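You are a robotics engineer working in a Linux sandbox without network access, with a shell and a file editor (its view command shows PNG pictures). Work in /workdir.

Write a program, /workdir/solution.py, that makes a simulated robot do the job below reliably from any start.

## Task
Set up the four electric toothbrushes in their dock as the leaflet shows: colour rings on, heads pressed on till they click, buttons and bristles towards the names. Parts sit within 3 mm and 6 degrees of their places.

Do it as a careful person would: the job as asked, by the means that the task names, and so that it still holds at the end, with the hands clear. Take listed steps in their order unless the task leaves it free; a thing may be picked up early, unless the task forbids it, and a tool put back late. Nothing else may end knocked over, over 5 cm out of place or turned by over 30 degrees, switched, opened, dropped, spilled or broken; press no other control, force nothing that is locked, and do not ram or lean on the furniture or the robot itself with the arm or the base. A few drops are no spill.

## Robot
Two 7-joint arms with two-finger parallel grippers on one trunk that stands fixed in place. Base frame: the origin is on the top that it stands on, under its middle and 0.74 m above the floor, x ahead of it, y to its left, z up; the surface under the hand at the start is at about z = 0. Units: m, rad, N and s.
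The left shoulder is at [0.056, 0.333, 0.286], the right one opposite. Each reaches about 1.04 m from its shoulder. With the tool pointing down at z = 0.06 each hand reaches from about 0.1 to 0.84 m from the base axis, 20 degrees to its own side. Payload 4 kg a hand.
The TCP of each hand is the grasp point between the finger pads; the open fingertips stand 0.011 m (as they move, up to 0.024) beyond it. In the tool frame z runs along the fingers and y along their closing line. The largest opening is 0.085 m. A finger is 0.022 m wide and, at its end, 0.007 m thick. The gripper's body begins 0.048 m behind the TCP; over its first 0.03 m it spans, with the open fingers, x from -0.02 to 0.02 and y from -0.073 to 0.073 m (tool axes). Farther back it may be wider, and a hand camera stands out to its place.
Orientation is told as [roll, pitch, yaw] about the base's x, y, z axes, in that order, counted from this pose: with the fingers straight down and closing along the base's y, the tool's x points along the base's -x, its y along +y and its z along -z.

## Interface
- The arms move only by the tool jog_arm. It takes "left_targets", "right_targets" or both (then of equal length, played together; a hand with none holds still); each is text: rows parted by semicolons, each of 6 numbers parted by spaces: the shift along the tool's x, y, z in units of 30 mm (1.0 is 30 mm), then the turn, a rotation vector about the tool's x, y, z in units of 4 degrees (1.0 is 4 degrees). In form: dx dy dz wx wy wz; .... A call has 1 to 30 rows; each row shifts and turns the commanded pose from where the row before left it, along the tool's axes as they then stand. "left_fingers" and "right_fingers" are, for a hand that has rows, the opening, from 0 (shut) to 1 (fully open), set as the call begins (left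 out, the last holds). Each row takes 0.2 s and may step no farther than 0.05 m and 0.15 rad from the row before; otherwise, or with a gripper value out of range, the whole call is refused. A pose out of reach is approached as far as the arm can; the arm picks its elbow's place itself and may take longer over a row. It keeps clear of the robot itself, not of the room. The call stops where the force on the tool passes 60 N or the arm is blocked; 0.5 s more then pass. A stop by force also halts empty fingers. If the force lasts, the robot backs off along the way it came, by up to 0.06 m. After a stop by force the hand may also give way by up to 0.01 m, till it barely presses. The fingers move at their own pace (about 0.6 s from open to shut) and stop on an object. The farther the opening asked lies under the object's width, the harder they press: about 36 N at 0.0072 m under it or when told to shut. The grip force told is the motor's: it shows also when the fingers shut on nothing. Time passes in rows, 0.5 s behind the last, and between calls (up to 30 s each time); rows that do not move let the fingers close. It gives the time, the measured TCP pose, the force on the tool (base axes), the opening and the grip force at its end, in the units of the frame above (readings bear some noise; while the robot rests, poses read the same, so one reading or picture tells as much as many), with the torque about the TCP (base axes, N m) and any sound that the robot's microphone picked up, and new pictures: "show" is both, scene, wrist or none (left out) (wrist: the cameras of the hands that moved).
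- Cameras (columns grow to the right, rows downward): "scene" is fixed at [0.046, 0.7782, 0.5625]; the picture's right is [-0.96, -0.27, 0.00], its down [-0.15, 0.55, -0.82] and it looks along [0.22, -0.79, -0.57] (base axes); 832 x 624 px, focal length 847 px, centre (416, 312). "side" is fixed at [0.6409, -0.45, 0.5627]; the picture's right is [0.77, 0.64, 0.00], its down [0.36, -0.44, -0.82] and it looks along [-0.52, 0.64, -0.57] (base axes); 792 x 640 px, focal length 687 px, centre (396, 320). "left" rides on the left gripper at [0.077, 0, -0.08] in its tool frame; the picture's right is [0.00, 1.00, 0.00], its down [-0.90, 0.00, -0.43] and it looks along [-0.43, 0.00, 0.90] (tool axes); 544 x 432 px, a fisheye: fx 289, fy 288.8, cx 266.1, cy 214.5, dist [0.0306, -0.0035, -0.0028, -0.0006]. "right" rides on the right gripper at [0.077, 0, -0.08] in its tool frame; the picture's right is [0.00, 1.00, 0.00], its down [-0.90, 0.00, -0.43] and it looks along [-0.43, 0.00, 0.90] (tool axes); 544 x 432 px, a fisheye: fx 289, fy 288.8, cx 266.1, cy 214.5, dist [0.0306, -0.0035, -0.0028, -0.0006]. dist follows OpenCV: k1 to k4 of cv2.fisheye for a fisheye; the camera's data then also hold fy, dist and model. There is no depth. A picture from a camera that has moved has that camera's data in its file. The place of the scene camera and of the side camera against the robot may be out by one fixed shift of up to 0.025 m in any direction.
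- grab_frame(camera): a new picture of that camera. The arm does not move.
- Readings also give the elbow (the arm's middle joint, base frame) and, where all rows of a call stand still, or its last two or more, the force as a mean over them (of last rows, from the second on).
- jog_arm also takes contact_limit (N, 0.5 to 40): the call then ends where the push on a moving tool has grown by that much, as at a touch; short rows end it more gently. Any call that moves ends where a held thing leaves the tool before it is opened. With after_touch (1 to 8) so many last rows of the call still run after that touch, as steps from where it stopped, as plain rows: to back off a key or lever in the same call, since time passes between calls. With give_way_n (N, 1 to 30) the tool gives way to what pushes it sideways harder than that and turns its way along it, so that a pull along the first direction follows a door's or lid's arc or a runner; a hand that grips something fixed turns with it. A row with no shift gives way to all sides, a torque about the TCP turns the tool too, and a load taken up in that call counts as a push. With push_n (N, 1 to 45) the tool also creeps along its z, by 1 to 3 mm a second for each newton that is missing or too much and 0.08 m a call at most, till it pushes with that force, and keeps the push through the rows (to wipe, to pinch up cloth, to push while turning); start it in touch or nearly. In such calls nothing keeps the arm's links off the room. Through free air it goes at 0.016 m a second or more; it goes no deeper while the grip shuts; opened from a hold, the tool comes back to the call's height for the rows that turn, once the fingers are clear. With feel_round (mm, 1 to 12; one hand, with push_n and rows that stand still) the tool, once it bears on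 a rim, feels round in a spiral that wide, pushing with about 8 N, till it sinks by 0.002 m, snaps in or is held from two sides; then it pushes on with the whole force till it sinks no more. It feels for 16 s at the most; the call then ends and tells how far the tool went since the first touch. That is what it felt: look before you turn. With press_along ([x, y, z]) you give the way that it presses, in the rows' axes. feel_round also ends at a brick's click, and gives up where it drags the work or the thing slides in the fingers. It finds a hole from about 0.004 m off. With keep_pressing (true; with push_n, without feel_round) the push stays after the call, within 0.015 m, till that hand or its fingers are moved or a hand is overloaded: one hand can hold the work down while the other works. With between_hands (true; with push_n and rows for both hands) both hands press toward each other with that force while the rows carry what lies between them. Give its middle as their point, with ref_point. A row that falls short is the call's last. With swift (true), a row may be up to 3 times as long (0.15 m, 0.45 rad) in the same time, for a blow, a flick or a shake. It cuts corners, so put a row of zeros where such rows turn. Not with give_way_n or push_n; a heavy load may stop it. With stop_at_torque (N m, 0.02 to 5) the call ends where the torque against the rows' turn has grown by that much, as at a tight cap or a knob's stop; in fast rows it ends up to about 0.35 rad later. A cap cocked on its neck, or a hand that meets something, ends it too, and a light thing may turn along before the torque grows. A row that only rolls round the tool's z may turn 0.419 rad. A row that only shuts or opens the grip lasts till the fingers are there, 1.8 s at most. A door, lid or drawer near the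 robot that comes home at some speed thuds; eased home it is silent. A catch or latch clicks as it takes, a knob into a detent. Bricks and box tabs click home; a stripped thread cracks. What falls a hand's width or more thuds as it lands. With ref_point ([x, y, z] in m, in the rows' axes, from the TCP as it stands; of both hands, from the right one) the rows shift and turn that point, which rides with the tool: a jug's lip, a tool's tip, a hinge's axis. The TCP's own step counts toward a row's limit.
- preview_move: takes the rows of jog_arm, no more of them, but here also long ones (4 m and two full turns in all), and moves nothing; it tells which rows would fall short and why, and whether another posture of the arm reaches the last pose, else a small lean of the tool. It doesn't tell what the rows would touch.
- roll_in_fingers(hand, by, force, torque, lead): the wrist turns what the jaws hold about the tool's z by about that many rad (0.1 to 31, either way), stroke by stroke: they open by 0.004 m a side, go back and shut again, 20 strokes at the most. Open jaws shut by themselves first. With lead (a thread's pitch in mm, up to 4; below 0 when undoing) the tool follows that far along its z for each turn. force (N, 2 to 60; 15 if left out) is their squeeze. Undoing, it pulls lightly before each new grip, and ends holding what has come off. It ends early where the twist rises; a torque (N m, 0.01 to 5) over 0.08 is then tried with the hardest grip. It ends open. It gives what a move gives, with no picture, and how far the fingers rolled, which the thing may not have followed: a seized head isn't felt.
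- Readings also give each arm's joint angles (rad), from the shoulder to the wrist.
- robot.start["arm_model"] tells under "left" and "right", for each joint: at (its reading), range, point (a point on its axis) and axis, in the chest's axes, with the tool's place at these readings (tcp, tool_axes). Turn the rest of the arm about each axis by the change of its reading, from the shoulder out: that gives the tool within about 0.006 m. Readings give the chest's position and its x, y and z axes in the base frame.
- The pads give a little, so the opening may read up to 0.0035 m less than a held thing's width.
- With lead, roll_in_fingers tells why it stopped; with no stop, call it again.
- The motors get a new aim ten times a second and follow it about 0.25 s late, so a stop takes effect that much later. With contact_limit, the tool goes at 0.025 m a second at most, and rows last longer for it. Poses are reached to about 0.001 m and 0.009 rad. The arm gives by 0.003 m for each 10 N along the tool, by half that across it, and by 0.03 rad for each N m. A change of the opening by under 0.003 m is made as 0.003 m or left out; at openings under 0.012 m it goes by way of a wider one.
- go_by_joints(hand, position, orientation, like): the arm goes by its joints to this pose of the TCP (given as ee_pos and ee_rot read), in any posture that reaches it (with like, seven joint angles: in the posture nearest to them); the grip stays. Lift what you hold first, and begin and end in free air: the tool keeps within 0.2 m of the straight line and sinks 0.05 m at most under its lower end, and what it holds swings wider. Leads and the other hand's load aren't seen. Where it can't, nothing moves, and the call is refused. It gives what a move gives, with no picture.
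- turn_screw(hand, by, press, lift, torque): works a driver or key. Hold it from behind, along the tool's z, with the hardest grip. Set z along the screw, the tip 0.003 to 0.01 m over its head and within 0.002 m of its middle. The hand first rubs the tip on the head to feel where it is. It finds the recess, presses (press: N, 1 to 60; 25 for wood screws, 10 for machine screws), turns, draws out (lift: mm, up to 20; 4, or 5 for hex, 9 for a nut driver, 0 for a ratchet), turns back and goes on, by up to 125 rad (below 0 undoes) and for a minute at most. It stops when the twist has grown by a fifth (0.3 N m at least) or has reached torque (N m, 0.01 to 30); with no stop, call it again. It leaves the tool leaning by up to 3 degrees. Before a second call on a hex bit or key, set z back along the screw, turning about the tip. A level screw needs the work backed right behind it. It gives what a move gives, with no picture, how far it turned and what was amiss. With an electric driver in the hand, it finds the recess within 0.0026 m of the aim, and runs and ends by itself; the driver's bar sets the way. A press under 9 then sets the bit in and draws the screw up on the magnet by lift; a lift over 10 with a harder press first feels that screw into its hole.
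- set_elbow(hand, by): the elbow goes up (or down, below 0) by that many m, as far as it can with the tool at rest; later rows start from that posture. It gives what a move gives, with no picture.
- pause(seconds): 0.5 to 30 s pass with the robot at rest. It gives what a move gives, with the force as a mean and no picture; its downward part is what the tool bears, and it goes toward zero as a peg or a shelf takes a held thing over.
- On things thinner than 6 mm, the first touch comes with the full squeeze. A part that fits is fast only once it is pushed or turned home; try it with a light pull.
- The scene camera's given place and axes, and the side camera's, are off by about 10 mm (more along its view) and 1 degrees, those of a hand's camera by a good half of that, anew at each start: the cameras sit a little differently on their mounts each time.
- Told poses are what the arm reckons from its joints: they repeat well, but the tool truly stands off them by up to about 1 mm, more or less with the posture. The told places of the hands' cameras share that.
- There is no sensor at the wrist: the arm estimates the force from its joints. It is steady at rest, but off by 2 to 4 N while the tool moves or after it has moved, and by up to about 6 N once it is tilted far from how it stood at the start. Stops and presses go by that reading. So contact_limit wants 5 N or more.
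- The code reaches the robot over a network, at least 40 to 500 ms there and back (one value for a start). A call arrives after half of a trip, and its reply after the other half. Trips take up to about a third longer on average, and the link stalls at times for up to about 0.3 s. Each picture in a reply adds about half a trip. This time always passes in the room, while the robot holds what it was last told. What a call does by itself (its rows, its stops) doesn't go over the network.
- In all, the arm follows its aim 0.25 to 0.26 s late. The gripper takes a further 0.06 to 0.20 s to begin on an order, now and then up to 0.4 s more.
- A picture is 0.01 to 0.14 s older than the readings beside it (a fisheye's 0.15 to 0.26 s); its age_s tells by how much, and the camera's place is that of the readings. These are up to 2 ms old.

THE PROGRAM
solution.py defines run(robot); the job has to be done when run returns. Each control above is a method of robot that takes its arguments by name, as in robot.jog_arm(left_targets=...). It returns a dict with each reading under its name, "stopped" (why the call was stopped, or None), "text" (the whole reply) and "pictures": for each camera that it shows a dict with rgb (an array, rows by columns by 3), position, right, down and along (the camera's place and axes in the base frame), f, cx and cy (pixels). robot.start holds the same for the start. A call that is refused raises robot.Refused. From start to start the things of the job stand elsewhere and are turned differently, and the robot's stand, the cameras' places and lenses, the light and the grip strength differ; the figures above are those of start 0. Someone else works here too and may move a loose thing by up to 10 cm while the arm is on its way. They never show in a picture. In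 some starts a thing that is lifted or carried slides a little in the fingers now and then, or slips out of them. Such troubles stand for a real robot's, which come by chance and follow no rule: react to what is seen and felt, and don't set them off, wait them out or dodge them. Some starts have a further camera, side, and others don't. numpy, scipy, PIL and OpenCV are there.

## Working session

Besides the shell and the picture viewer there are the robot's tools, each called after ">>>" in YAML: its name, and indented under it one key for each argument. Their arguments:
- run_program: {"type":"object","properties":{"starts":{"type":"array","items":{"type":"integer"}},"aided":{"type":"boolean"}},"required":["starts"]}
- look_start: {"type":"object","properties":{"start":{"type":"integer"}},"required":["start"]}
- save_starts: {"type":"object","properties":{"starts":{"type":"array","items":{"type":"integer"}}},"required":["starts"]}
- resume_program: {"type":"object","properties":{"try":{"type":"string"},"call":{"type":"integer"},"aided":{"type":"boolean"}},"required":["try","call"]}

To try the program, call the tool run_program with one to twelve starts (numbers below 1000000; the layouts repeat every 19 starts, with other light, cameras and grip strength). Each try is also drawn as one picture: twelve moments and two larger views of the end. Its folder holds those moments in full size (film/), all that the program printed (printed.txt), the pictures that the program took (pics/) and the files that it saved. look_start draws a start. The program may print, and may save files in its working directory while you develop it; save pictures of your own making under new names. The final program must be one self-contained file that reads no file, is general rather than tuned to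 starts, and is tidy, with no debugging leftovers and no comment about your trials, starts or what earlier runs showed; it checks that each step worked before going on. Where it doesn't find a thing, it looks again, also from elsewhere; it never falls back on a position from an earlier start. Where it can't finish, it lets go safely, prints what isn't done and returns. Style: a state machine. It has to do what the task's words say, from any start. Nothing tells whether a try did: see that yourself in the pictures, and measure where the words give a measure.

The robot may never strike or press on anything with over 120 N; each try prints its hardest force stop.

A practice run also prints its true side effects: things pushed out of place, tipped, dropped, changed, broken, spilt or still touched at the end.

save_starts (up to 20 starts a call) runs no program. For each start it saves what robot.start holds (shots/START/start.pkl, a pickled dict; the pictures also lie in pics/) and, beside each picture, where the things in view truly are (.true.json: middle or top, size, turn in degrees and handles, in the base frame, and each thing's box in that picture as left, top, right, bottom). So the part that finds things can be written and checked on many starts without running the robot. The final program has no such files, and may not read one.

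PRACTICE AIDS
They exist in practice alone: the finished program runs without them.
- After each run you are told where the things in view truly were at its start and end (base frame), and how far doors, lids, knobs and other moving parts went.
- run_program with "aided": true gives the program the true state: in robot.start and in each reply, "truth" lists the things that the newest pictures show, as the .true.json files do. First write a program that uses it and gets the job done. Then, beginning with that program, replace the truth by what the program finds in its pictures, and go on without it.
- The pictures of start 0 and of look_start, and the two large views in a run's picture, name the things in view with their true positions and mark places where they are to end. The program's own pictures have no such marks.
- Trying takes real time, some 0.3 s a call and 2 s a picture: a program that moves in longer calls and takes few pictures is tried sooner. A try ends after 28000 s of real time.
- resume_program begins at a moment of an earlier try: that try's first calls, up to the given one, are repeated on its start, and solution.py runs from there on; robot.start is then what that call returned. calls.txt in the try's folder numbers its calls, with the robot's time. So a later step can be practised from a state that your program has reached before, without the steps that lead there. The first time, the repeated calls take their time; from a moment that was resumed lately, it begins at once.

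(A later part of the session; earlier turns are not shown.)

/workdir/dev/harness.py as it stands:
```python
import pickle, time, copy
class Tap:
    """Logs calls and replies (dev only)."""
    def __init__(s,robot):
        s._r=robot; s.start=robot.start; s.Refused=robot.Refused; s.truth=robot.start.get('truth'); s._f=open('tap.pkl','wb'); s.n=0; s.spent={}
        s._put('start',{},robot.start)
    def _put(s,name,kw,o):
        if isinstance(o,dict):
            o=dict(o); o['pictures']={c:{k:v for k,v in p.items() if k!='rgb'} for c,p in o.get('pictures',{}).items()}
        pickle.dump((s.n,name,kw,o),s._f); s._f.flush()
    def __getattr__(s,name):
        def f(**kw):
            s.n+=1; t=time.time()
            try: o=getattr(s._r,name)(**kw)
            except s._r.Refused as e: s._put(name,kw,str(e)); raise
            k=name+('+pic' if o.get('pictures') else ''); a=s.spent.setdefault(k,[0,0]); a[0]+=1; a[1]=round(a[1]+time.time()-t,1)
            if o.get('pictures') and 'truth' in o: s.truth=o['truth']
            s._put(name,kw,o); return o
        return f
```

```bash
cd /workdir; cat dev/stub.py; cat dev/drive.py; ls runs/059_start159; cat tmp/sum.sh tmp/lg.sh
```

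```text
import sys
sys.path.insert(0,'/workdir/dev')
from drive import drive
def run(robot): drive(robot)
"""Dev wrapper: logs each state and compares with the truth when aided."""
import time,pickle,os,traceback
import numpy as np, math
import k
from k import *
from harness import Tap
def tname(part):
    return {Handle:BRUSHES[part.slot][0]+' toothbrush handle',Ring:BRUSHES[part.slot][1]+' brush ring',Head:'fresh brush head'}[type(part)]
def tpose(part,truth):
    c=[t for t in truth or [] if t['name']==tname(part)]
    if not c or part.pose is None: return None
    mid=part.pose[0]+part.pose[1][:,2]*{Handle:0.085,Ring:0.004,Head:0.0385}[type(part)]+(part.pose[1]@FRONT*0.002 if type(part) is Head else 0)
    t=min(c,key=lambda t:length(np.array(t['centre'])-mid)); return t,mid
def perr(part,truth):
    r=tpose(part,truth)
    if r is None: return '?'
    t,mid=r; d=(mid-t['centre'])*1000; a=np.degrees(wrap(yaw_of(part.pose[1])-np.radians(t['yaw'])))
    return f"({d[0]:.0f},{d[1]:.0f},{d[2]:.0f}"+('' if type(part) is Ring else f",{a:.0f}°")+(f",tilt{t['tilt']}/{np.degrees(math.acos(min(1,part.pose[1][2,2]))):.0f}" if t['tilt']>1 else '')+')'
def short(p): return '-' if p is None else type(p).__name__[:2]+str(p.slot)
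class Dev(Job):
    def __init__(s,robot):
        s.tap=robot; super().__init__(robot); s.f=open('log.txt','w'); s.t0=time.time(); s.snap=open('snap.pkl','wb'); s.line=[]
        import cfg; s.drops=cfg.drops(np.random.default_rng(int(abs(robot.start['left_ee_pos'][0]+robot.start['right_ee_pos'][1])*1e4)+cfg.SEED))
        for p in s.scene.parts: p.tries=2*cfg.RESUME
    def log(s,*a): print(*a,file=s.f,flush=True)
    def see(s,pose=None):
        st=dict(dock=s.scene.dock,holder=s.scene.holder,parts=[dict(p.__dict__,probes=None,lying_probes=None,views=None) for p in s.scene.parts],held=s.scene.held and s.scene.parts.index(s.scene.held),grip=s.grip,first_grip=s.first_grip,mount={h.side:h.mount for h in s.hands},state=s.state.name,part=s.part and s.scene.parts.index(s.part))
        try: v=super().see(pose)
        finally: pickle.dump((s.tap.n,st),s.snap); s.snap.flush()
        if s.scene.held: s.log(f'   #{s.tap.n} held {perr(s.part,s.tap.truth)} grip {(s.grip[0]*1000).round(1)}')
        return v
    def step(s,state):
        import cfg
        if state is State.CHOOSE and cfg.STOP and s.scene.dock and all(isinstance(p,Head) for p in s.scene.undone()): return State.FINISH
        if state is State.CHOOSE and getattr(cfg,'LADEN',0) and not getattr(s,'laden',0) and sum(p.home for p in s.scene.parts[8:])==3:
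            s.laden=1; rng=np.random.default_rng(int(abs(s.tap.start['left_ee_pos'][0]+s.tap.start['right_ee_pos'][1])*1e4)); h=s.scene.parts[rng.choice([p.slot for p in s.scene.parts[8:] if p.home])]
            h.moved_laden=True; h._spin(math.radians(rng.choice([100,-100,40]))); h.yaw_doubt=0.015; drop=rng.uniform()<0.5
            if drop: s.drops.append((h.slot,'INSERT'))
            s.log(f'#{s.tap.n} SABOTAGE laden {short(h)} twist {np.degrees(s.scene.twist(h)):.0f} drop {drop}')
        s.state=state; t=time.time(); c=time.process_time(); n=s.tap.n
        if s.scene.held and state in (State.CARRY,State.INSERT) and (s.scene.parts.index(s.part),state.name) in s.drops:
            s.drops.remove((s.scene.parts.index(s.part),state.name)); s.hand.fingers(s.part.width+0.008); s.hand.fingers(0); s.log(f'#{s.tap.n} SABOTAGE {short(s.part)} before {state.name}')
        try: nx=super().step(state)
        except Trouble as e:
            s.log(f'#{n}-{s.tap.n} {state.name} {short(s.part)} TROUBLE {e}'); print(f'#{s.tap.n}',end=' '); raise
        x=''; T=s.tap.truth
        if state in (State.CHOOSE,State.CLEAR) and nx in (State.GRASP,State.SWEEP): x=f'{s.plan.hand.side} cost {s.plan.cost:.1f} pitch {np.degrees(math.acos(min(1,-(s.plan.origin[1]@s.plan.grip[1])[2,2]))):.0f}{"L"*s.plan.lying} rise {s.plan.lift[2]:.2f}{"S"*int(abs(s.plan.lift[0])>0)} aside {getattr(s.plan,"aside",None)}'
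        if state is State.SWEEP: x=f'stroke {s.plan.stroke*1000}'
        if state in (State.SURVEY,State.SEARCH,State.VERIFY): x=' '.join(short(p)+('LOST' if p.lost else perr(p,T)) for p in s.scene.parts)
        if state is State.INSPECT: x=' '.join(f'{short(p)}{perr(p,T)}d{np.degrees(p.yaw_doubt):.1f}' for p in s.scene.parts[:4] if not p.lost)
        if state is State.INSERT: x=f'gap {(compose(s.hand.pose,s.grip)[0][2]-s.plan.end(0)[0][2])*1000:.1f} F {s.hand.force}'
        if state in (State.PRESS,State.TAMP): x=f'home {s.part.home}'
        if state is State.RELEASE: x=perr(s.part,T)
        s.log(f'#{n}-{s.tap.n} {state.name} {short(s.part)} {x} [{time.time()-t:.0f}s cpu{time.process_time()-c:.1f}]')
        return nx
def drive(robot):
    np.set_printoptions(precision=1,suppress=True,linewidth=200)
    robot=Tap(robot); j=JOB[0]=Dev(robot)
    import cfg
    if cfg.NOSWEEP:
        def no(s,*a): s.cost=math.inf
        Sweeping.__init__=no
    if getattr(cfg,'HIDE',None) is not None:
        ol=j.scene.locate
        def loc(part,views,spots):
            if part is j.scene.parts[cfg.HIDE]: part.lost=True; return 0
            return ol(part,views,spots)
        j.scene.locate=loc
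    om=j.scene.measure
    def m(part,view,doubt=0.006,stays=False):
        r=om(part,view,doubt,stays)
        if not stays: j.log(f'   #{robot.n} measure {short(part)} {r} {perr(part,robot.truth)} d{np.degrees(part.yaw_doubt):.1f}')
        return r
    j.scene.measure=m
    try: j.run()
    except Exception: j.log(traceback.format_exc()); print(traceback.format_exc()[-600:])
    print(f'{time.time()-j.t0:.0f}s cpu {time.process_time():.0f} calls {robot.n}')
_gr=Head.gripped
def _gripped(p):
    import cfg
    _gr(p); j=JOB[0]; kind=getattr(cfg,'SHIFT',{}).pop(p.slot,None) if p.upright else None
    if kind=='deep':
        h=j.hand; h.fingers(0.026); h.glide(raised(h.aim,-0.037),step=0.01); h.fingers(0); j.log(f'#{j.tap.n} SABOTAGE deep {h.opening}')
    elif kind=='wide': j.first_width-=0.0005; j.log(f'#{j.tap.n} SABOTAGE wide')
Head.gripped=_gripped
JOB=[None]
calls.txt
film
film.png
log.txt
pics
printed.txt
snap.pkl
solution.py
tap.pkl
#!/bin/bash
# sum.sh RUN FROM TO : compact log
/workdir/tmp/lg.sh $1 ${2:-0} ${3:-9999} | W=400 awk '{ if ($2=="SEARCH" && $4!="TROUBLE") {o=$1" "$2" "$3; for(i=4;i<=NF;i++) if (index($i,$3)==1 || index($i,"LOST")) o=o" "$i; print o} else if ($2=="SURVEY"||$2=="INSPECT"||$2=="VERIFY") printf "%s %s %s; ",$1,$2,$3; else if ($2=="CHOOSE") {if (NF>3) printf "%s %s %s c%s p%s %s; ",$1,$3,$4,$6,$8,($12=="True"?"ASIDE":"")} else if ($4=="TROUBLE") print substr($0,1,90); else if ($2=="SWEEP") print; else if ($2=="RELEASE") print "REL",$4; else if ($2=="INSERT") printf "gap %s; ",$5; else if ($2=="PRESS"||$2=="TAMP") printf "%s %s; ",$2,$5}'
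#!/bin/bash
# lg.sh RUN FROM TO [v]
awk -v a=$2 -v b=$3 '{match($0,/#[0-9]+/); n=substr($0,RSTART+1,RLENGTH-1)+0; if(n>=a&&n<=b)print}' /workdir/runs/$1/log.txt | if [ -z "$4" ]; then grep -v "^   #"; else cat; fi | sed 's/ \[[0-9]*s cpu[0-9.]*\]//' | cut -c1-${W:-150}
```

```bash
cd /workdir; sed -n 270,382p src/h_scene.py; cat runs/059_start159/printed.txt | head -50; wc -l runs/059_start159/log.txt
```

```text
                       pose[0] + part.balance * pose[1][:, 2])

        way = part.pose[1][:, 2]
        slides, flips = grid(np.array([0, -0.08, 0.08]) * part.span, [0, math.pi] if doubt > 0.003 else [0]).T
        positions, frames = self.laid(part, part.middle + np.outer(slides, way), math.atan2(way[1], way[0]) + flips)
        rises = 0.001 + 0.15 * np.abs(positions[:, 2] + part.balance * frames[:, 2, 2] - part.radius)
        best = max((attempt((position, axes @ about_z(roll)), rise)
                    for position, axes, rise in zip(positions, frames, rises) for roll in part.rolls[::3]),
                   key=part.merit)
        if len(views) > 1:
            free = max((attempt(pose, 0.008) for pose in (part.pose, best.pose)), key=part.merit)
            if part.merit(free) > 1.2 * part.merit(best) and part.lowest(free.pose) > -0.002:
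                return free
        return best

    def measure(self, part, view, doubt=0.006, stays=False):
        """Refines the part's pose, or with stays only its turn; tells whether the picture bore the part out.

        The answer is None where the picture shows too little of it, or too pale edges, to tell.
        """
        views = [view] if part.upright else part.views[-2:] + [view]
        fit = self.fit(part, views, doubt)
        newest = fit.agrees[len(fit.agrees) - len(fit.edges[-1].points):]
        if newest.sum() < max(20, 0.35 * len(newest)):
            pale = isinstance(part, Head) and part.upright and self._colours(part, view) > 0.6
            return False if len(newest) > 40 and not pale else None
        part.views = views
        if not stays:
            part.pose = fit.pose
        if isinstance(part, Handle) and part.upright:
            part.read_front(view, fit.pose[0], self.cover(part))
        elif isinstance(part, Head) and part.upright:
            part.roll_doubt = max(fit.doubt[5], 0.06)
        return True

    def measure_dock(self, view):
        """Refines the dock's pose on one picture, or finds it anew; the answer is like that of measure."""
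        fit = Fit(lambda eye: np.concatenate([dock_outline(eye), dock_body_outline(eye)]), self.dock, [view],
                  (0.004, 0.004, 0.0003, 0.001, 0.001, 0.02), 5, self.cover())
        dock = fit.pose if fit.support > 0.35 and fit.count > 20 else find_dock([view], self.cover())
        self._move_dock(dock or self.dock)
        return True if dock else False if fit.shown > 90 else None

    def _move_dock(self, dock):
        """Notes the dock's new pose; what is seated in it goes along."""
        motion = compose(dock, undo(self.dock))
        for part in [part for part in self.parts if self.seated(part) and part is not self.held]:
            part.pose = compose(motion, part.pose)
        self.dock = dock

    def measure_seated(self, handle, view):
        """Refines where a handle stands within the little play that its socket leaves it."""
        socket = self.goal(handle)[0]
        handle.pose = Fit(handle_outline, (socket, about_z(yaw_of(handle.pose[1]))), [view],
                          (0.0007, 0.0007, 0.0003, 0.002, 0.002, 1e-4), 2.5, self.cover(handle)).pose

    def follow_slabs(self, views):
        """Finds the dock and the holder anew if the pictures show that they are not where they were."""
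        if self._gone(dock_outline, self.dock, views):
            self._move_dock(find_dock(views, self.cover()) or self.dock)
        if self._gone(holder_outline, self.holder, views):
            holder = find_holder(views, self.cover(), self.dock)
            if holder and length(holder[0] - self.holder[0]) < 0.15:
                self.holder = holder

    def follow_handles(self):
        """A head that has clicked, and the ring under it, are wherever their handle is."""
        for top in self.parts[4:]:
            handle, _, head = self.parts[top.slot::4]
            if head.home and not handle.lost:
                top.settle(compose(handle.pose, (top.seat * UP, np.eye(3))))

    def _gone(self, outline, pose, views):
        fit = Fit(outline, pose, views, FLAT, 3, self.cover())
        return fit.support < 0.35 and fit.shown > 30

    def observe(self, view):
        """Marks the parts as lost that the picture should show but does not; tells whether all are there."""
        for ring in self.parts[4:8]:
            ring.home = ring.home or self.seated(ring) and self._colours(ring, view) > 0.3
        loose = [part for part in self.parts if not (part.lost or part is self.held or self.captive(part))]
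        missing = [part for part in loose if self._absent(part, view)]
        for part in missing:
            part.lost = True
        return not missing

    def _colours(self, part, view):
        """How well the colours at the part's place match its own, from 0 to 1; NaN where that is not in plain view."""
        cover = self.cover(part, self.parts[part.slot]) if self.seated(part) else self.cover(part)
        positions = part.pose[0] + grid([-0.003, 0, 0.003], [-0.003, 0, 0.003], [0])
        total, shown = part.resemblance([view], positions, part.pose[1], part.upright, cover, alone=False)
        return (total / shown).max() if shown.min() > 0.7 else math.nan

    def _absent(self, part, view):
        """Whether the part's place is in plain view without its colours; glare may bleach those, so edges count too.

        A handle is there if its ring or its head is.
        """
        if length(part.pose[0] - view.place) > 0.45:
            return False
        if isinstance(part, Handle) and self.seated(part):
            if any(self.seated(top) and self._colours(top, view) > 0.4 for top in self.parts[part.slot + 4::4]):
                return False
            if self._askew(part, view):
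                return True
        faded = self._colours(part, view) < 0.12
        return faded and (isinstance(part, Ring) or self.fit(part, [view], 0.006).support < 0.5)

    def _askew(self, handle, view):
        """Whether a handle that is taken to stand plumb in its socket is seen to lean in it."""
        def fit(lean):
            spread = (0.001,) * 3 + (0.003 + length(lean) / 4,) * 2 + (1e-4,)
            return Fit(handle_outline, (handle.pose[0], turn(lean) @ handle.pose[1]), [view], spread, 5, cover)
#162 Trouble in CARRY: stopped (right hand): the held thing left the tool; the commanded pose is now the measured one
All four toothbrushes are set up.
1377s cpu 136 calls 586
268 runs/059_start159/log.txt
```

```bash
cd /workdir; grep -n "He[0-3]\|held" runs/059_start159/log.txt | sed 's/ \[[0-9]*s cpu[0-9.]*\]//' | cut -c1-170 | tail -110
```

```text
1:#0-23 SURVEY - Ha0(0,0,0,59°) Ha1(-0,-0,1,130°) Ha2(-0,-1,1,74°) Ha3(-1,0,1,111°) Ri0(-1,1,-0) Ri1(-2,1,-0) Ri2(-1,-1,0) Ri3(-0,-1,-0) He0(-1,1,1,0°) He1(-1,-0,1,0°) He
14:   #47 held (-0,-2,-0,-1°) grip [-95.1   0.2  71.5]
17:   #54 held (2,2,3,-10°) grip [-91.2   0.1  73.7]
18:   #56 held (2,2,1,-10°) grip [-94.1   0.3  71.3]
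19:   #60 held (1,2,2,-10°) grip [-91.8   0.2  74.1]
26:   #77 held (0,-1,-1,-1°) grip [-57.4  -1.1 114.5]
29:   #81 held (0,0,-1,-1°) grip [-57.4  -0.9 114.4]
30:   #83 held (1,0,-0,-1°) grip [-57.2  -1.  113.8]
37:   #101 held (2,-1,-0,-1°) grip [79.   0.3 96.3]
40:   #104 held (2,0,1,-1°) grip [79.   0.1 96.2]
41:   #106 held (2,0,1,-1°) grip [79.   0.1 96.2]
48:   #126 held (-0,0,1,-2°) grip [ 56.3  -0.9 113.5]
51:   #131 held (-1,2,1,-2°) grip [ 51.7  -0.2 116.1]
52:   #133 held (-1,-0,1,-2°,tilt2/2) grip [ 55.8  -1.2 113.8]
63:   #161 held (0,1,0,-0°) grip [  3.9  -0.1 128.1]
65:#161-162 CARRY Ha0 TROUBLE stopped (right hand): the held thing left the tool; the commanded pose is now the measured one
68:#164-169 SEARCH Ha0 Ha0(-1,1,3,1°,tilt91/90) Ha1(-1,-1,-0,-1°) Ha2(-1,-1,-0,-2°) Ha3(-1,-2,-0,1°) Ri0(-1,1,-0) Ri1(-2,1,-0) Ri2LOST Ri3LOST He0(-1,1,1,0°) He1(-1,-0,1,
70:#169-173 SEARCH Ri2 Ha0(-1,1,3,1°,tilt91/90) Ha1(-1,-1,-0,-1°) Ha2(-1,-1,-0,-2°) Ha3(-1,-2,-0,1°) Ri0(-1,1,-0) Ri1(-2,1,-0) Ri2(-2,1,-0) Ri3LOST He0(-1,1,1,0°) He1(-1,
72:#173-177 SEARCH Ri3 Ha0(-1,1,3,1°,tilt91/90) Ha1(-1,-1,-0,-1°) Ha2(-1,-1,-0,-2°) Ha3(-1,-2,-0,1°) Ri0(-1,1,-0) Ri1(-2,1,-0) Ri2(-2,1,-0) Ri3(1,1,0) He0(-1,1,1,0°) He1(
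77:   #192 held (-1,-0,1,0°,tilt91/89) grip [47.4 -0.2 51.4]
80:   #195 held (-0,-2,-2,-17°) grip [47.4 -0.1 51.4]
81:   #197 held (0,-1,-1,-16°) grip [47.5 -0.1 51.1]
94:   #224 held (-3,-1,1,1°) grip [ -5.   -0.4 127.9]
97:   #226 held (1,1,-0,1°,tilt2/2) grip [ -0.2  -1.3 129.2]
98:   #228 held (0,1,-1,2°) grip [ -0.1  -1.  129.2]
109:   #250 held (0,2,-1,0°) grip [  3.2   2.  128.1]
112:   #252 held (1,1,-0,-0°) grip [  3.2   1.9 128.2]
113:   #254 held (0,2,-1,-0°) grip [  2.7   1.7 128.7]
126:   #278 held (-2,1,-0,1°) grip [-28.7   0.1 124.5]
129:   #280 held (-2,-1,-0,0°) grip [-28.1   0.3 124.8]
130:   #282 held (-2,-0,-1,1°) grip [-28.3   0.2 124.8]
141:   #304 held (-3,1,-0) grip [-0.6 -0.3 25.9]
144:   #306 held (-2,0,-1) grip [-0.5  0.3 25.9]
145:   #308 held (-3,-0,-1) grip [-0.5  0.3 25.9]
152:   #325 held (-1,-0,-0) grip [ 9.4 -0.5 26.9]
155:   #328 held (0,1,0) grip [ 9.4 -0.4 26.5]
156:   #330 held (0,1,0) grip [ 9.4 -0.3 26.5]
163:   #347 held (-2,1,-1) grip [ 0.8 -0.2 25.2]
166:   #349 held (-2,1,-1) grip [ 0.8  0.1 25.2]
167:   #351 held (-2,1,-0) grip [ 0.8  0.  25.2]
174:   #368 held (-0,0,1) grip [11.9  0.3 24.8]
177:   #372 held (-1,1,0,tilt3/1) grip [12.1  0.3 24.6]
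178:   #374 held (-1,1,1,tilt2/0) grip [12.1  0.3 24.6]
179:   #378 held (-1,0,1,tilt2/0) grip [12.1  0.3 24.6]
180:   #382 held (-1,1,0,tilt2/0) grip [12.1  0.3 24.6]
183:#387-387 CHOOSE He0 right cost 3.2 pitch 0 rise 0.20 aside False
184:   #390 measure He0 True (-1,1,1,-2°) d0.0
185:   #392 measure He0 True (-1,1,1,0°) d0.0
186:   #395 measure He0 True (-2,1,1,0°) d0.0
187:   #399 held (-1,0,1,-0°) grip [ 0.4  0.2 85.6]
188:#387-399 GRASP He0 
189:#399-400 CARRY He0 
190:   #401 held (-0,1,0,-1°) grip [ 0.4  0.2 85.1]
191:   #403 held (-1,0,0,0°) grip [-0.   0.2 85.9]
192:#400-405 INSERT He0 gap 12.9 F [-0.1 -0.7 -1.4]
193:#405-419 PRESS He0 home True
194:#419-422 RELEASE He0 (-1,0,-1,0°)
195:#422-422 CHOOSE He1 left cost 4.1 pitch 0 rise 0.20 aside False
196:   #428 measure He1 True (-1,-1,1,1°) d0.0
197:   #430 measure He1 True (-1,-0,1,1°) d0.0
198:   #433 measure He1 True (-1,-0,1,1°) d0.0
199:   #437 held (-1,-0,1,-2°) grip [ 0.3 -0.9 85.3]
200:#422-437 GRASP He1 
201:#437-438 CARRY He1 
202:   #439 held (0,0,0,1°) grip [ 0.2 -0.9 85.4]
203:   #441 held (1,-1,0,1°) grip [ 0.1 -0.9 85.6]
204:#438-443 INSERT He1 gap 13.4 F [ 0.8 -2.2 -1.2]
205:#443-455 PRESS He1 home True
206:#455-458 RELEASE He1 (0,0,-0,-0°)
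207:#458-458 CHOOSE He2 left cost 0.8 pitch 0 rise 0.20 aside False
208:   #461 measure He2 True (-1,-0,1,3°) d0.0
209:   #463 measure He2 True (-1,-0,1,1°) d0.0
210:   #466 measure He2 True (-1,-0,1,1°) d0.0
211:   #470 held (-1,0,0,-1°) grip [ 0.8  0.9 85.8]
212:#458-470 GRASP He2 
213:#470-471 CARRY He2 
214:   #472 held (-0,-1,-0,0°) grip [ 0.7  0.9 85.9]
215:   #474 held (0,-1,0,3°) grip [ 0.6  1.  86. ]
216:#471-476 INSERT He2 gap 13.7 F [1.4 0.4 1.6]
217:#476-487 PRESS He2 home True
218:#487-490 RELEASE He2 (-0,-1,-1,3°)
224:   #503 held (-0,-2,0,-100°) grip [79.6 -0.3 95.1]
227:   #505 held (-1,-1,0,-101°) grip [79.7 -0.3 95. ]
228:   #507 held (-1,-1,0,-100°) grip [79.7 -0.4 94.9]
232:#512-518 SEARCH Ha0 Ha0(-0,-0,0,35°) Ha1(-1,0,-1,-1°) Ha2(-1,-1,-1,-0°) Ha3(-0,0,-1,0°) Ri0LOST Ri1(-1,0,-1) Ri2(1,-1,-1) Ri3(-0,1,-1) He0LOST He1(-1,0,-0,-1°) He2(-0
243:   #536 held (-1,-1,-1,-1°) grip [79.1  0.3 96.5]
246:   #538 held (-1,-1,1,-1°) grip [76.3 -0.3 98.9]
247:   #540 held (-1,-2,-0,-0°,tilt2/2) grip [79.1  0.3 96.4]
254:#550-550 CHOOSE He3 left cost 0.4 pitch 0 rise 0.20 aside False
255:   #553 measure He3 True (-0,-0,1,1°) d0.0
256:   #555 measure He3 True (0,-0,1,-0°) d0.0
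257:   #558 measure He3 True (0,-0,1,0°) d0.0
258:   #562 held (-1,-1,1,2°) grip [ 0.6  1.9 85.4]
259:#550-562 GRASP He3 
260:#562-563 CARRY He3 
261:   #564 held (-1,-0,0,-6°) grip [ 0.5  1.8 85.7]
262:   #566 held (-1,-1,-1,-5°) grip [ 0.2  1.8 85.9]
263:#563-568 INSERT He3 gap 12.9 F [ 1.  -2.2 -0.5]
264:#568-578 PRESS He3 home True
265:#578-581 RELEASE He3 (-0,-1,-2,-6°)
266:#581-581 CHOOSE He3 
267:#581-584 VERIFY He3 Ha0(-1,-0,-1,-1°) Ha1(-1,1,-1,-1°) Ha2(-0,-0,-1,-0°) Ha3(1,-1,-1,-1°) Ri0(-1,-1,-1) Ri1(-1,1,-1) Ri2(1,-0,-1) Ri3(1,-1,-1) He0(-0,-0,-2,-3°) He1(-
268:#584-586 FINISH He3 
```

```bash
cd /workdir; cat tmp/h5.py; echo ------; cat tmp/h4.py; echo -----; cat dev/data.py; cat dev/harness.py; ls runs | sed 's/_.*//' | sort | uniq -c | tr '\n' ' '
```

```text
import pickle,numpy as np
np.set_printoptions(precision=1,suppress=True,linewidth=220)
R=pickle.load(open('h4.pkl','rb'))
for n in R:
  ref=[max([c for c in o[0] if c[0]==0],key=lambda c:c[2]/(1+2*c[1]))[4] for o in R[n]]
  print(n,'strength',np.mean([max(c[2] for c in o[0] if c[0]==0) for o in R[n]]).round(1),'zero-sag foot',np.mean(ref,0),np.std(ref,0))
  for name,rule in (('20 start',lambda c:1+20*c[0]),('40 start',lambda c:1+40*c[0]),('20 fit',lambda c:1+20*abs(c[0]+c[5])),('40 fit',lambda c:1+40*abs(c[0]+c[5])),('70 fit',lambda c:1+70*abs(c[0]+c[5]))):
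    s=''
    for sag in (0,0.003,0.006):
        E=np.array([max(o[sag],key=lambda c:c[2]*(c[3]>0.3)/(rule(c)+2*c[1]))[4]-r for o,r in zip(R[n],ref)])
        s+=f' | sag {sag}: x>1 {np.mean(abs(E[:,0])>1)*100:.0f}% x>1.5 {np.mean(abs(E[:,0])>1.5)*100:.0f}% z>2 {np.mean(abs(E[:,2])>2)*100:.0f}%'
    print('  ',name,s)
------
from h2 import *
import k
from multiprocessing import Pool
NEW=((0.0,0.007),(0.011,0.007),(0.048,0.0035),(0.063,0.0035)); OLD=k.HEAD_PROFILE
def one(a):
    d,prof=a; k.HEAD_PROFILE=prof; v=view_of(d); g=d['first_grip']; out={}
    for s in (0,0.003,0.006):
        gs=(g[0]+s*g[1][:,2],g[1])
        out[s]=[(c[0],c[1],c[2].strength,c[2].support,foot(v,c[2],g),-c[2].change[2]) for c in cands(v,gs)]
    return out
if __name__=='__main__':
    with Pool(2) as P: R={n:P.map(one,[(d,p) for d in D]) for n,p in(('old',OLD),('new',NEW))}
    pickle.dump(R,open('h4.pkl','wb'))
-----
import pickle,glob,os,sys,cv2,numpy as np
import k
from lay import truth as shot_truth
class FakeRobot:
    class Refused(Exception): pass
def entries(run):
    out=[]
    with open(f'/workdir/runs/{run}/tap.pkl','rb') as f:
        while True:
            try: out.append(pickle.load(f))
            except Exception: break
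    files=sorted(glob.glob(f'/workdir/runs/{run}/pics/*.png'),key=lambda f:int(os.path.basename(f).split('_')[0])); by={}
    for f in files: by.setdefault(os.path.basename(f).split('_')[1][:-4],[]).append(f)
    for n,name,kw,o in out:
        if isinstance(o,dict):
            for c,p in o.get('pictures',{}).items():
                p['file']=by[c].pop(0) if by.get(c) else None
                if os.path.exists(f'/workdir/runs/{run}/re/{n}_{c}.png'): p['file']=f'/workdir/runs/{run}/re/{n}_{c}.png'
    return out
def withrgb(o):
    o=dict(o); o['pictures']={c:dict(p,rgb=cv2.imread(p['file'])[:,:,::-1].copy()) for c,p in o.get('pictures',{}).items() if c in('left','right') and p['file']}; return o
def views(run,upto=10**9,only=None):
    E=entries(run); r=FakeRobot(); r.start=withrgb(E[0][3]); H={s:k.Hand(r,s) for s in('left','right')}; V=[]
    for n,name,kw,o in E[1:]:
        if n>upto: break
        if not isinstance(o,dict) or 'left_ee_pos' not in o: continue
        o=withrgb(o) if only is None or n in only else dict(o,pictures={})
        for h in H.values(): h.note(o)
        for s,h in H.items():
            if s in o['pictures']:
                v=h.view; v.n=n; v.reply=o; v.robot=[l for g in H.values() for l in g.chain.links(g.joints)[:4 if g is h else 6]]; V.append(v)
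    return H,V
def layout(run): return int(run.split('start')[1])%19
SURVEYS=sorted([os.path.basename(d) for d in glob.glob('/workdir/runs/00[78]_*')],key=layout)
def pose_of(t,foot=0.0): return np.array([*t['centre'][:2],foot]),k.about_z(np.radians(t['yaw']))
def overlay(view,edges_list=(),box=None,z=3,pts=()):
    if box is None:
        px=np.concatenate([e.pixels for e in edges_list]+[np.zeros((0,2))]+list(pts)); 
        if not len(px): px=view.centre[None]
        lo=np.maximum(px.min(0)-12,0).astype(int); hi=np.minimum(px.max(0)+12,view.size).astype(int); box=(*lo,*hi)
    x0,y0,x1,y1=box; im=cv2.resize(view.rgb[y0:y1,x0:x1,::-1],None,fx=z,fy=z,interpolation=cv2.INTER_CUBIC)
    def dot(p,c): cv2.circle(im,tuple((((p-[x0,y0])+0.5)*z*16-8).astype(int).tolist()),16,c,-1,cv2.LINE_AA,4)
    for e in edges_list:
        for p,o,f in zip(e.pixels,e.offset,e.found): dot(p,(0,255,0) if f and abs(o)<0.8 else (0,0,255))
    for P in pts:
        for p in P: dot(p,(255,255,0))
    return im
def robot_space(v):
    sp=k.Space()
    for l in v.robot: sp.add_capsule(*l)
    sp.add_capsule([0,0,0.09],[-0.17,0,0.8],0.018); sp.add_capsule([0,0,0.01],[0,0,0.02],0.045); sp.add_box([-0.0175,0,0.075],np.eye(3),[0.0925,0.03,0.025])
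    return sp
def err(p,p0,sym=360):
    if p is None: return 'NONE'
    a=(np.degrees(k.yaw_of(p[1])-k.yaw_of(p0[1]))+sym/2)%sym-sym/2
    return f'({(p[0][0]-p0[0][0])*1000:.1f},{(p[0][1]-p0[0][1])*1000:.1f},{a:.1f})'
def snaps(run):
    out={}
    with open(f'/workdir/runs/{run}/snap.pkl','rb') as f:
        while True:
            try: n,st=pickle.load(f); out[n]=st
            except Exception: break
    return out
def load(run,upto=10**9,only=None):
    """Views with .st (program state before the picture) and .truth."""
    H,V=views(run,upto,only); S=snaps(run); V=[v for v in V if v.n in S]
    for v in V:
        v.st=S[v.n]; v.truth=v.reply.get('truth'); v.arms=k.Space()
        for l in v.robot: v.arms.add_capsule(*l)
        v.screen(k.Space(v.arms,k.camera_mast()))
    for s,h in H.items():
        m=V[-1].st['mount'][s]
        if isinstance(m,tuple): h.mount=m
    if not isinstance(m,tuple): recal(H,[v for v in V if v.st['state']=='SURVEY'][:12])
    for v in V: v.screen(k.Space(v.arms,k.camera_mast()))
    return H,V
def scene_at(H,v):
    sc=k.Scene(list(H.values())); st=v.st; sc.dock,sc.holder=st['dock'],st['holder']
    for p,d in zip(sc.parts,st['parts']): p.__dict__.update({a:(b.copy() if isinstance(b,np.ndarray) else b) for a,b in d.items() if a not in('probes','lying_probes','telltale','views')})
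    if st['held'] is not None:
        sc.held=sc.parts[st['held']]; sc.held.pose=k.compose(v.tool,st['grip'])
    return sc
def true_pose(v,name):
    for t in v.truth:
        if t['name']==name: return pose_of(t,t['foot_top_z'][0])

def recal(H,S):
    for h in H.values(): h.mount=np.zeros(3),np.eye(3); k.sight_fingers([v for v in S if v.hand is h])
    return k.find_dock(S,None,True)
def survey_views(run):
    H,V=views(run); V=V[:12] if len(V)<40 else V
    for v in V:
        v.arms=k.Space()
        for l in v.robot: v.arms.add_capsule(*l)
        v.screen(k.Space(v.arms,k.camera_mast()))
    return H,V
import pickle, time, copy
class Tap:
    """Logs calls and replies (dev only)."""
    def __init__(s,robot):
        s._r=robot; s.start=robot.start; s.Refused=robot.Refused; s.truth=robot.start.get('truth'); s._f=open('tap.pkl','wb'); s.n=0; s.spent={}
        s._put('start',{},robot.start)
    def _put(s,name,kw,o):
        if isinstance(o,dict):
            o=dict(o); o['pictures']={c:{k:v for k,v in p.items() if k!='rgb'} for c,p in o.get('pictures',{}).items()}
        pickle.dump((s.n,name,kw,o),s._f); s._f.flush()
    def __getattr__(s,name):
        def f(**kw):
            s.n+=1; t=time.time()
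            try: o=getattr(s._r,name)(**kw)
            except s._r.Refused as e: s._put(name,kw,str(e)); raise
            k=name+('+pic' if o.get('pictures') else ''); a=s.spent.setdefault(k,[0,0]); a[0]+=1; a[1]=round(a[1]+time.time()-t,1)
            if o.get('pictures') and 'truth' in o: s.truth=o['truth']
            s._put(name,kw,o); return o
        return f
      1 002       1 003       1 004       1 005       1 006       3 007      12 008       1 009       1 010       1 011       2 012       3 013       6 014       8 015      10 016       6 017       2 018       1 019       1 020       1 021       1 022       1 023       6 024       1 025       1 026       1 027       5 028       2 029      10 030       1 031       3 032      10 033      12 034       1 035       1 036       1 037       1 038       1 039      12 040       1 041       1 042       1 043       1 044      12 045       1 046      12 053       1 054       1 055       1 056       1 057       1 058       5 059 
```

```bash
cd /workdir; cat src/e_fit.py | sed -n 1,243p
```

```text
# ---------------------------------------------------------------- fitting shapes to edges
#
# An outline is a table with one row per edge point, in the thing's own frame: the point, the direction
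# across the edge as seen from the eye, and the shade (1: darker outside, -1: brighter outside, 0: either).

def crease(eye, points, along, outward, shade):
    """The outline of an edge that is fixed on the thing."""
    across = unit(np.cross(along, points - eye))
    across *= np.sign((across * outward).sum(-1))[:, None]
    return np.column_stack([points, across, np.full(len(points), shade)])


def rim(eye, middle, radius, shade=0, count=32, facing=UP):
    """The edge round a cylinder's end, as far as the cylinder itself does not hide it."""
    spokes = circle(count) @ frame_along(facing).T
    points = middle + radius * spokes
    seen = (((eye - points) * spokes).sum(-1) > 0) | ((eye - middle) @ facing > 0)
    return crease(eye, points, np.cross(facing, spokes), spokes, shade)[seen]


def line(eye, start, end, outward, shade=0, count=20):
    return crease(eye, np.linspace(start, end, count), np.subtract(end, start), outward, shade)


def flanks(eye, profile, heights, shade=0):
    """The silhouette of a turned body whose profile is given as rows of height and radius."""
    levels, radii = np.transpose(profile)
    radius = np.interp(heights, levels, radii)
    slope = (np.interp(heights + 0.001, levels, radii) - np.interp(heights - 0.001, levels, radii)) / 0.002
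    cosine = (radius + slope * (eye[2] - heights)) / max(length(eye[:2]), 1e-6)
    seen = np.abs(cosine) < 0.97
    angle = math.atan2(eye[1], eye[0]) + np.outer([1, -1], np.arccos(cosine[seen])).ravel()
    radius, slope, heights = (np.tile(values[seen], 2) for values in (radius, slope, heights))
    across = unit(np.column_stack([np.cos(angle), np.sin(angle), -slope]))
    shades = np.full(len(angle), shade)
    return np.column_stack([radius * np.cos(angle), radius * np.sin(angle), heights, across, shades])


class Edges:
    """The edges that one picture shows near a thing's outline."""

    def __init__(self, view, outline, pose, reach, cover):
        position, axes = pose
        table = outline((view.place - position) @ axes)
        points, across = position + table[:, :3] @ axes.T, table[:, 3:6] @ axes.T
        pixels = view.project(points)
        seen = view.shows(pixels, 4)
        if outline is not finger_outline:
            seen &= ~view.gripper.hides(view.place, points + 0.001 * across)
        if cover:
            seen &= ~cover.hides(view.place, points)
        points, across, pixels, shade = points[seen], across[seen], pixels[seen], table[seen, 6]
        normal = (view.project(points + 1e-4 * across) - pixels) / 1e-4
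        self.view, self.points, self.pixels, self.normal = view, points, pixels, unit(normal)
        self.gain = across * length(normal)[:, None]
        self.offset, self.strength = self._search(shade, reach)
        self.found = self.strength > 0.45

    def _search(self, shade, reach):
        steps = np.arange(-reach - 1, reach + 1.01, 0.25)
        colours = self.view.sample(self.view.light, self.pixels[:, None] + self.normal[:, None] * steps[:, None])
        fall = colours[:, :-4] - colours[:, 4:]
        strength = np.where(shade[:, None] == 0, length(fall), shade[:, None] * fall.sum(-1) / math.sqrt(3))
        left, middle, right, steps = strength[:, :-2], strength[:, 1:-1], strength[:, 2:], steps[3:-3]
        brightness = colours[:, 3:-3].mean(-1) + 0.004
        peaks = np.where((middle >= left) & (middle > right), middle, 0) * 7 / brightness ** 0.75
        best = (np.sqrt(np.abs(peaks)) * np.sign(peaks) * np.exp(-0.5 * (steps / reach) ** 2)).argmax(1)
        left, middle, right, peak = (values[np.arange(len(best)), best] for values in (left, middle, right, peaks))
        return steps[best] + 0.125 * (left - right) / np.minimum(left - 2 * middle + right, -1e-6), peak

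    def weights(self):
        """How much each point's edge counts; points that crowd on one pixel count as one."""
        crowd = (length(self.pixels[:, None] - self.pixels) < 1).sum(1)
        return np.sqrt(np.maximum(self.strength, 0)) / crowd

    def pose_columns(self, pivot, frame):
        """How the outline moves in the picture as the thing shifts and turns along the frame's axes."""
        return np.column_stack([self.gain @ frame, np.cross(self.points - pivot, self.gain) @ frame])


def solve(columns, offsets, spread, gone, scale):
    """The robust least squares step, under a prior of that spread from which the estimate has gone so far."""
    step = np.zeros(len(spread))
    for width in (4 * scale, 2 * scale, scale, scale, scale):
        weight = 1 / (1 + ((offsets - columns @ step) / width) ** 2) ** 2
        information = columns.T @ (columns * weight[:, None]) + np.diag(spread ** -2.0)
        step = np.linalg.solve(information, columns.T @ (weight * offsets) - gone / spread ** 2)
    return step, information


class Fit:
    """A thing's pose, refined on the edges in some pictures.

    spread tells how far the first guess may be off: shifts and turns along the frame's axes, about the pivot.
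    """

    def __init__(self, outline, pose, views, spread, reach=4.0, cover=None, frame=np.eye(3), pivot=None):
        position, axes = pose
        pivot = position if pivot is None else pivot
        gone = np.zeros(6)
        self.pose = pose
        for reach in np.geomspace(reach, 1.5, 5):
            edges = [Edges(view, outline, self.pose, reach, cover) for view in views]
            found = np.concatenate([e.found for e in edges])
            columns = np.concatenate([e.pose_columns(pivot + frame @ gone[:3], frame) for e in edges])
            offsets = np.concatenate([e.offset for e in edges])
            step, information = solve(columns[found], offsets[found], np.array(spread), gone, 0.4 * reach)
            gone += step
            spin = turn(frame @ gone[3:])
            self.pose = pivot + frame @ gone[:3] + spin @ (position - pivot), spin @ axes
        self.agrees = found & (np.abs(offsets - columns @ step) < 0.8)
        self.count = int(self.agrees.sum())
        self.strength = np.concatenate([e.weights() for e in edges])[self.agrees].sum()
        self.shown = len(found)
        self.support = self.count / max(self.shown, 1)
        self.doubt = np.sqrt(np.diag(np.linalg.inv(information)))
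        self.edges, self.change = edges, gone


def sight_fingers(views):
    """Finds how a camera is shifted on its hand, from where its pictures show the open fingertips."""
    view = copy.copy(views[0])
    view.light = np.median([each.light for each in views], 0)
    tips, axes = compose(view.tool, (OPEN_TIP, np.eye(3)))
    guesses = grid(*[np.linspace(-0.018, 0.018, 7)] * 3)
    fits = [Fit(finger_outline, (view.tool[0] + axes @ guess, axes), [view], (0.008,) * 3 + (0.012,) * 3, 9, None,
                axes, tips + axes @ guess) for guess in guesses]
    best = np.argmax([fit.strength for fit in fits])
    view.hand.mount = view.hand.mount[0] - guesses[best] - fits[best].change[:3], view.hand.mount[1]


def calibrate(views, outline, pose, reach):
    """Finds how the cameras are turned about the fingertips, and the pose of a thing that they show on the table."""
    hands = list({view.hand.side: view.hand for view in views}.values())
    spread = np.array([0.02, 0.02, 0.0005, 0.001, 0.001, 0.1] + [0.012] * 3 * len(hands))
    for reach in np.geomspace(reach, 1.5, 7):
        columns, offsets = [], []
        for view in views:
            edges = Edges(view, outline, pose, reach, None)
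            mount = -edges.pose_columns(*compose(view.tool, (OPEN_TIP, np.eye(3))))[:, 3:]
            block = [edges.pose_columns(pose[0], np.eye(3))] + [mount * (hand is view.hand) for hand in hands]
            columns.append(np.hstack(block)[edges.found])
            offsets.append(edges.offset[edges.found])
        gone = np.concatenate([[0, 0, pose[0][2], *turn_of(pose[1] @ about_z(-yaw_of(pose[1])))[:2], 0]]
                              + [turn_of(hand.mount[1]) for hand in hands])
        step, _ = solve(np.concatenate(columns) / 3, np.concatenate(offsets) / 3, spread, gone, 0.4 * reach / 3)
        pose = pose[0] + step[:3], turn(step[3:6]) @ pose[1]
        for hand, change in zip(hands, step[6:].reshape(-1, 3)):
            hand.mount = hand.mount[0], turn(change) @ hand.mount[1]
    return pose


def finger_outline(eye):
    """The end and the far side of each open finger's pad."""
    corners = [np.array([-0.0114, side * 0.043, 0.0105]) for side in (1, -1)]
    ends = [line(eye, corner + (0.004, 0, 0), corner + (0.017, 0, 0), UP, -1, 10) for corner in corners]
    sides = [line(eye, corner - 0.005 * UP, corner - 0.02 * UP, (-1, 0, 0), -1, 10) for corner in corners]
    return np.concatenate(ends + sides)


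def dock_outline(eye):
    parts = [rim(eye, dot, 0.0047, count=12) for dot in DOTS]
    for top in SOCKETS + UP * (RIM_TOP - DOCK_TOP):
        parts += [rim(eye, top, 0.0186, 1), rim(eye, top, 0.0142, -1)]
    return np.concatenate(parts)


def slab_outline(eye, half, corner, height, shade=1):
    """The silhouette of a flat block with rounded corners."""
    spokes = np.concatenate([circle(24), np.repeat(circle(4), 14, 0)]).round(9)
    slide = np.where(spokes == 0, np.append(np.zeros(24), np.tile(np.linspace(-1, 1, 14), 4))[:, None], np.sign(spokes))
    points = slide * [half[0] - corner, half[1] - corner, 0] + corner * spokes
    points[:, 2] = np.where(((eye - points) * spokes).sum(-1) > 0, 0.3 * height, 0.9 * height)
    return crease(eye, points, np.cross(UP, spokes), spokes, shade)


def dock_body_outline(eye):
    return slab_outline(eye, DOCK_HALF, 0.027, DOCK_TOP)


def handle_outline(eye):
    return np.concatenate([flanks(eye, HANDLE_PROFILE, np.arange(0.006, 0.137, 0.004)),
                           flanks(eye, ((0, 0.002), (1, 0.002)), np.linspace(0.155, 0.167, 6)),
                           rim(eye, UP * 0.001, 0.0133, facing=-UP),
                           rim(eye, UP * SHOULDER, 0.009, count=24),
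                           rim(eye, UP * NECK_TOP, 0.0046, count=12)])


def panel_outline(eye):
    """The edges of the grey panel and the button on a handle's front."""
    spokes = apply(about_z(np.linspace(-PANEL_ANGLE, PANEL_ANGLE, 8)), FRONT)
    around = np.cross(UP, spokes)
    heights = np.linspace(PANEL_FOOT + 0.004, PANEL_TOP - 0.004, 14)
    edges = [crease(eye, 0.0136 * spokes[i] + np.outer(heights, UP), UP, around[i], 0) for i in (0, -1)]
    edges += [crease(eye, 0.0136 * spokes[1:-1] + UP * z, around[1:-1], UP, 0) for z in (PANEL_FOOT, PANEL_TOP)]
    table = np.concatenate(edges + [rim(eye, BUTTON, BUTTON_RADIUS, count=10, facing=FRONT)])
    sight = eye - table[:, :3]
    ahead = (unit(table[:, :2]) * sight[:, :2]).sum(1)
    return table[(ahead > 0.2 * length(sight)) & (ahead > np.sqrt(0.7 * length(sight)) * length(sight[:, :2]))]


def ring_outline(eye):
    """A ring's silhouette and the edge of its hole; from near by, the edges that its bright top has as well."""
    spokes = circle(28)
    near = spokes @ eye > RING_OUTER

    def edge(radius, height, where, shade=0):
        return crease(eye, radius * spokes + height * UP, np.cross(UP, spokes), spokes, shade)[where]

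    edges = [edge(RING_OUTER, RING_HEIGHT, ~near), edge(RING_INNER, RING_HEIGHT, near), edge(RING_OUTER, 0, near),
             edge(RING_INNER, RING_HEIGHT, ~near, -1),
             flanks(eye, ((0, RING_OUTER), (1, RING_OUTER)), np.linspace(0.002, 0.006, 3))]
    if length(eye) < 0.16:
        through = length(RING_INNER * spokes[:, :2] + eye[:2] * RING_HEIGHT / eye[2]) < RING_INNER - 0.001
        edges += [edge(RING_OUTER, RING_HEIGHT, spokes @ eye > 0.6 * length(eye[:2]), 1), edge(RING_INNER, 0, through)]
    return np.concatenate(edges)


def head_outline(eye):
    """The stem, and the disc with its tuft of bristles, which may hide some of the stem."""
    disc, axes = UP * DISC_AT, frame_along(FRONT)
    stem = np.concatenate([flanks(eye, HEAD_PROFILE, np.arange(0.002, 0.056, 0.003)),
                           rim(eye, UP * 0.0005, 0.007, facing=-UP)])
    stem = stem[from_segment(disc + 0.004 * FRONT, stem[:, :3], eye) > DISC_RADIUS]
    sides = flanks((eye - disc) @ axes, TUFT_PROFILE, np.array([-0.0005, 0.001, 0.0025, 0.0055, 0.007, 0.0085, 0.01]))
    return np.concatenate([stem, np.column_stack([disc + sides[:, :3] @ axes.T, sides[:, 3:6] @ axes.T, sides[:, 6]]),
                           rim(eye, disc - 0.003 * FRONT, 0.0062, count=20, facing=-FRONT),
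                           rim(eye, disc + 0.0035 * FRONT, DISC_RADIUS, count=20, facing=FRONT),
                           rim(eye, disc + 0.011 * FRONT, 0.006, count=20, facing=FRONT)])


def holder_outline(eye):
    return slab_outline(eye, HOLDER_HALF, 0.018, HOLDER_TOP)


def leaflet_outline(eye):
    """The leaflet's frame lies in the middle of its lower edge."""
    slope = np.array([0, LEAFLET_DEPTH, LEAFLET_TOP])
    corner = np.array([LEAFLET_HALF, 0, 0.002])
    sides = [line(eye, corner * (side, 1, 1), corner * (side, 1, 1) + 0.5 * slope, (side, 0, 0), 1) for side in (1, -1)]
    return np.concatenate(sides + [line(eye, corner * (-1, 1, 1), corner, FRONT, 1, count=40)])
```

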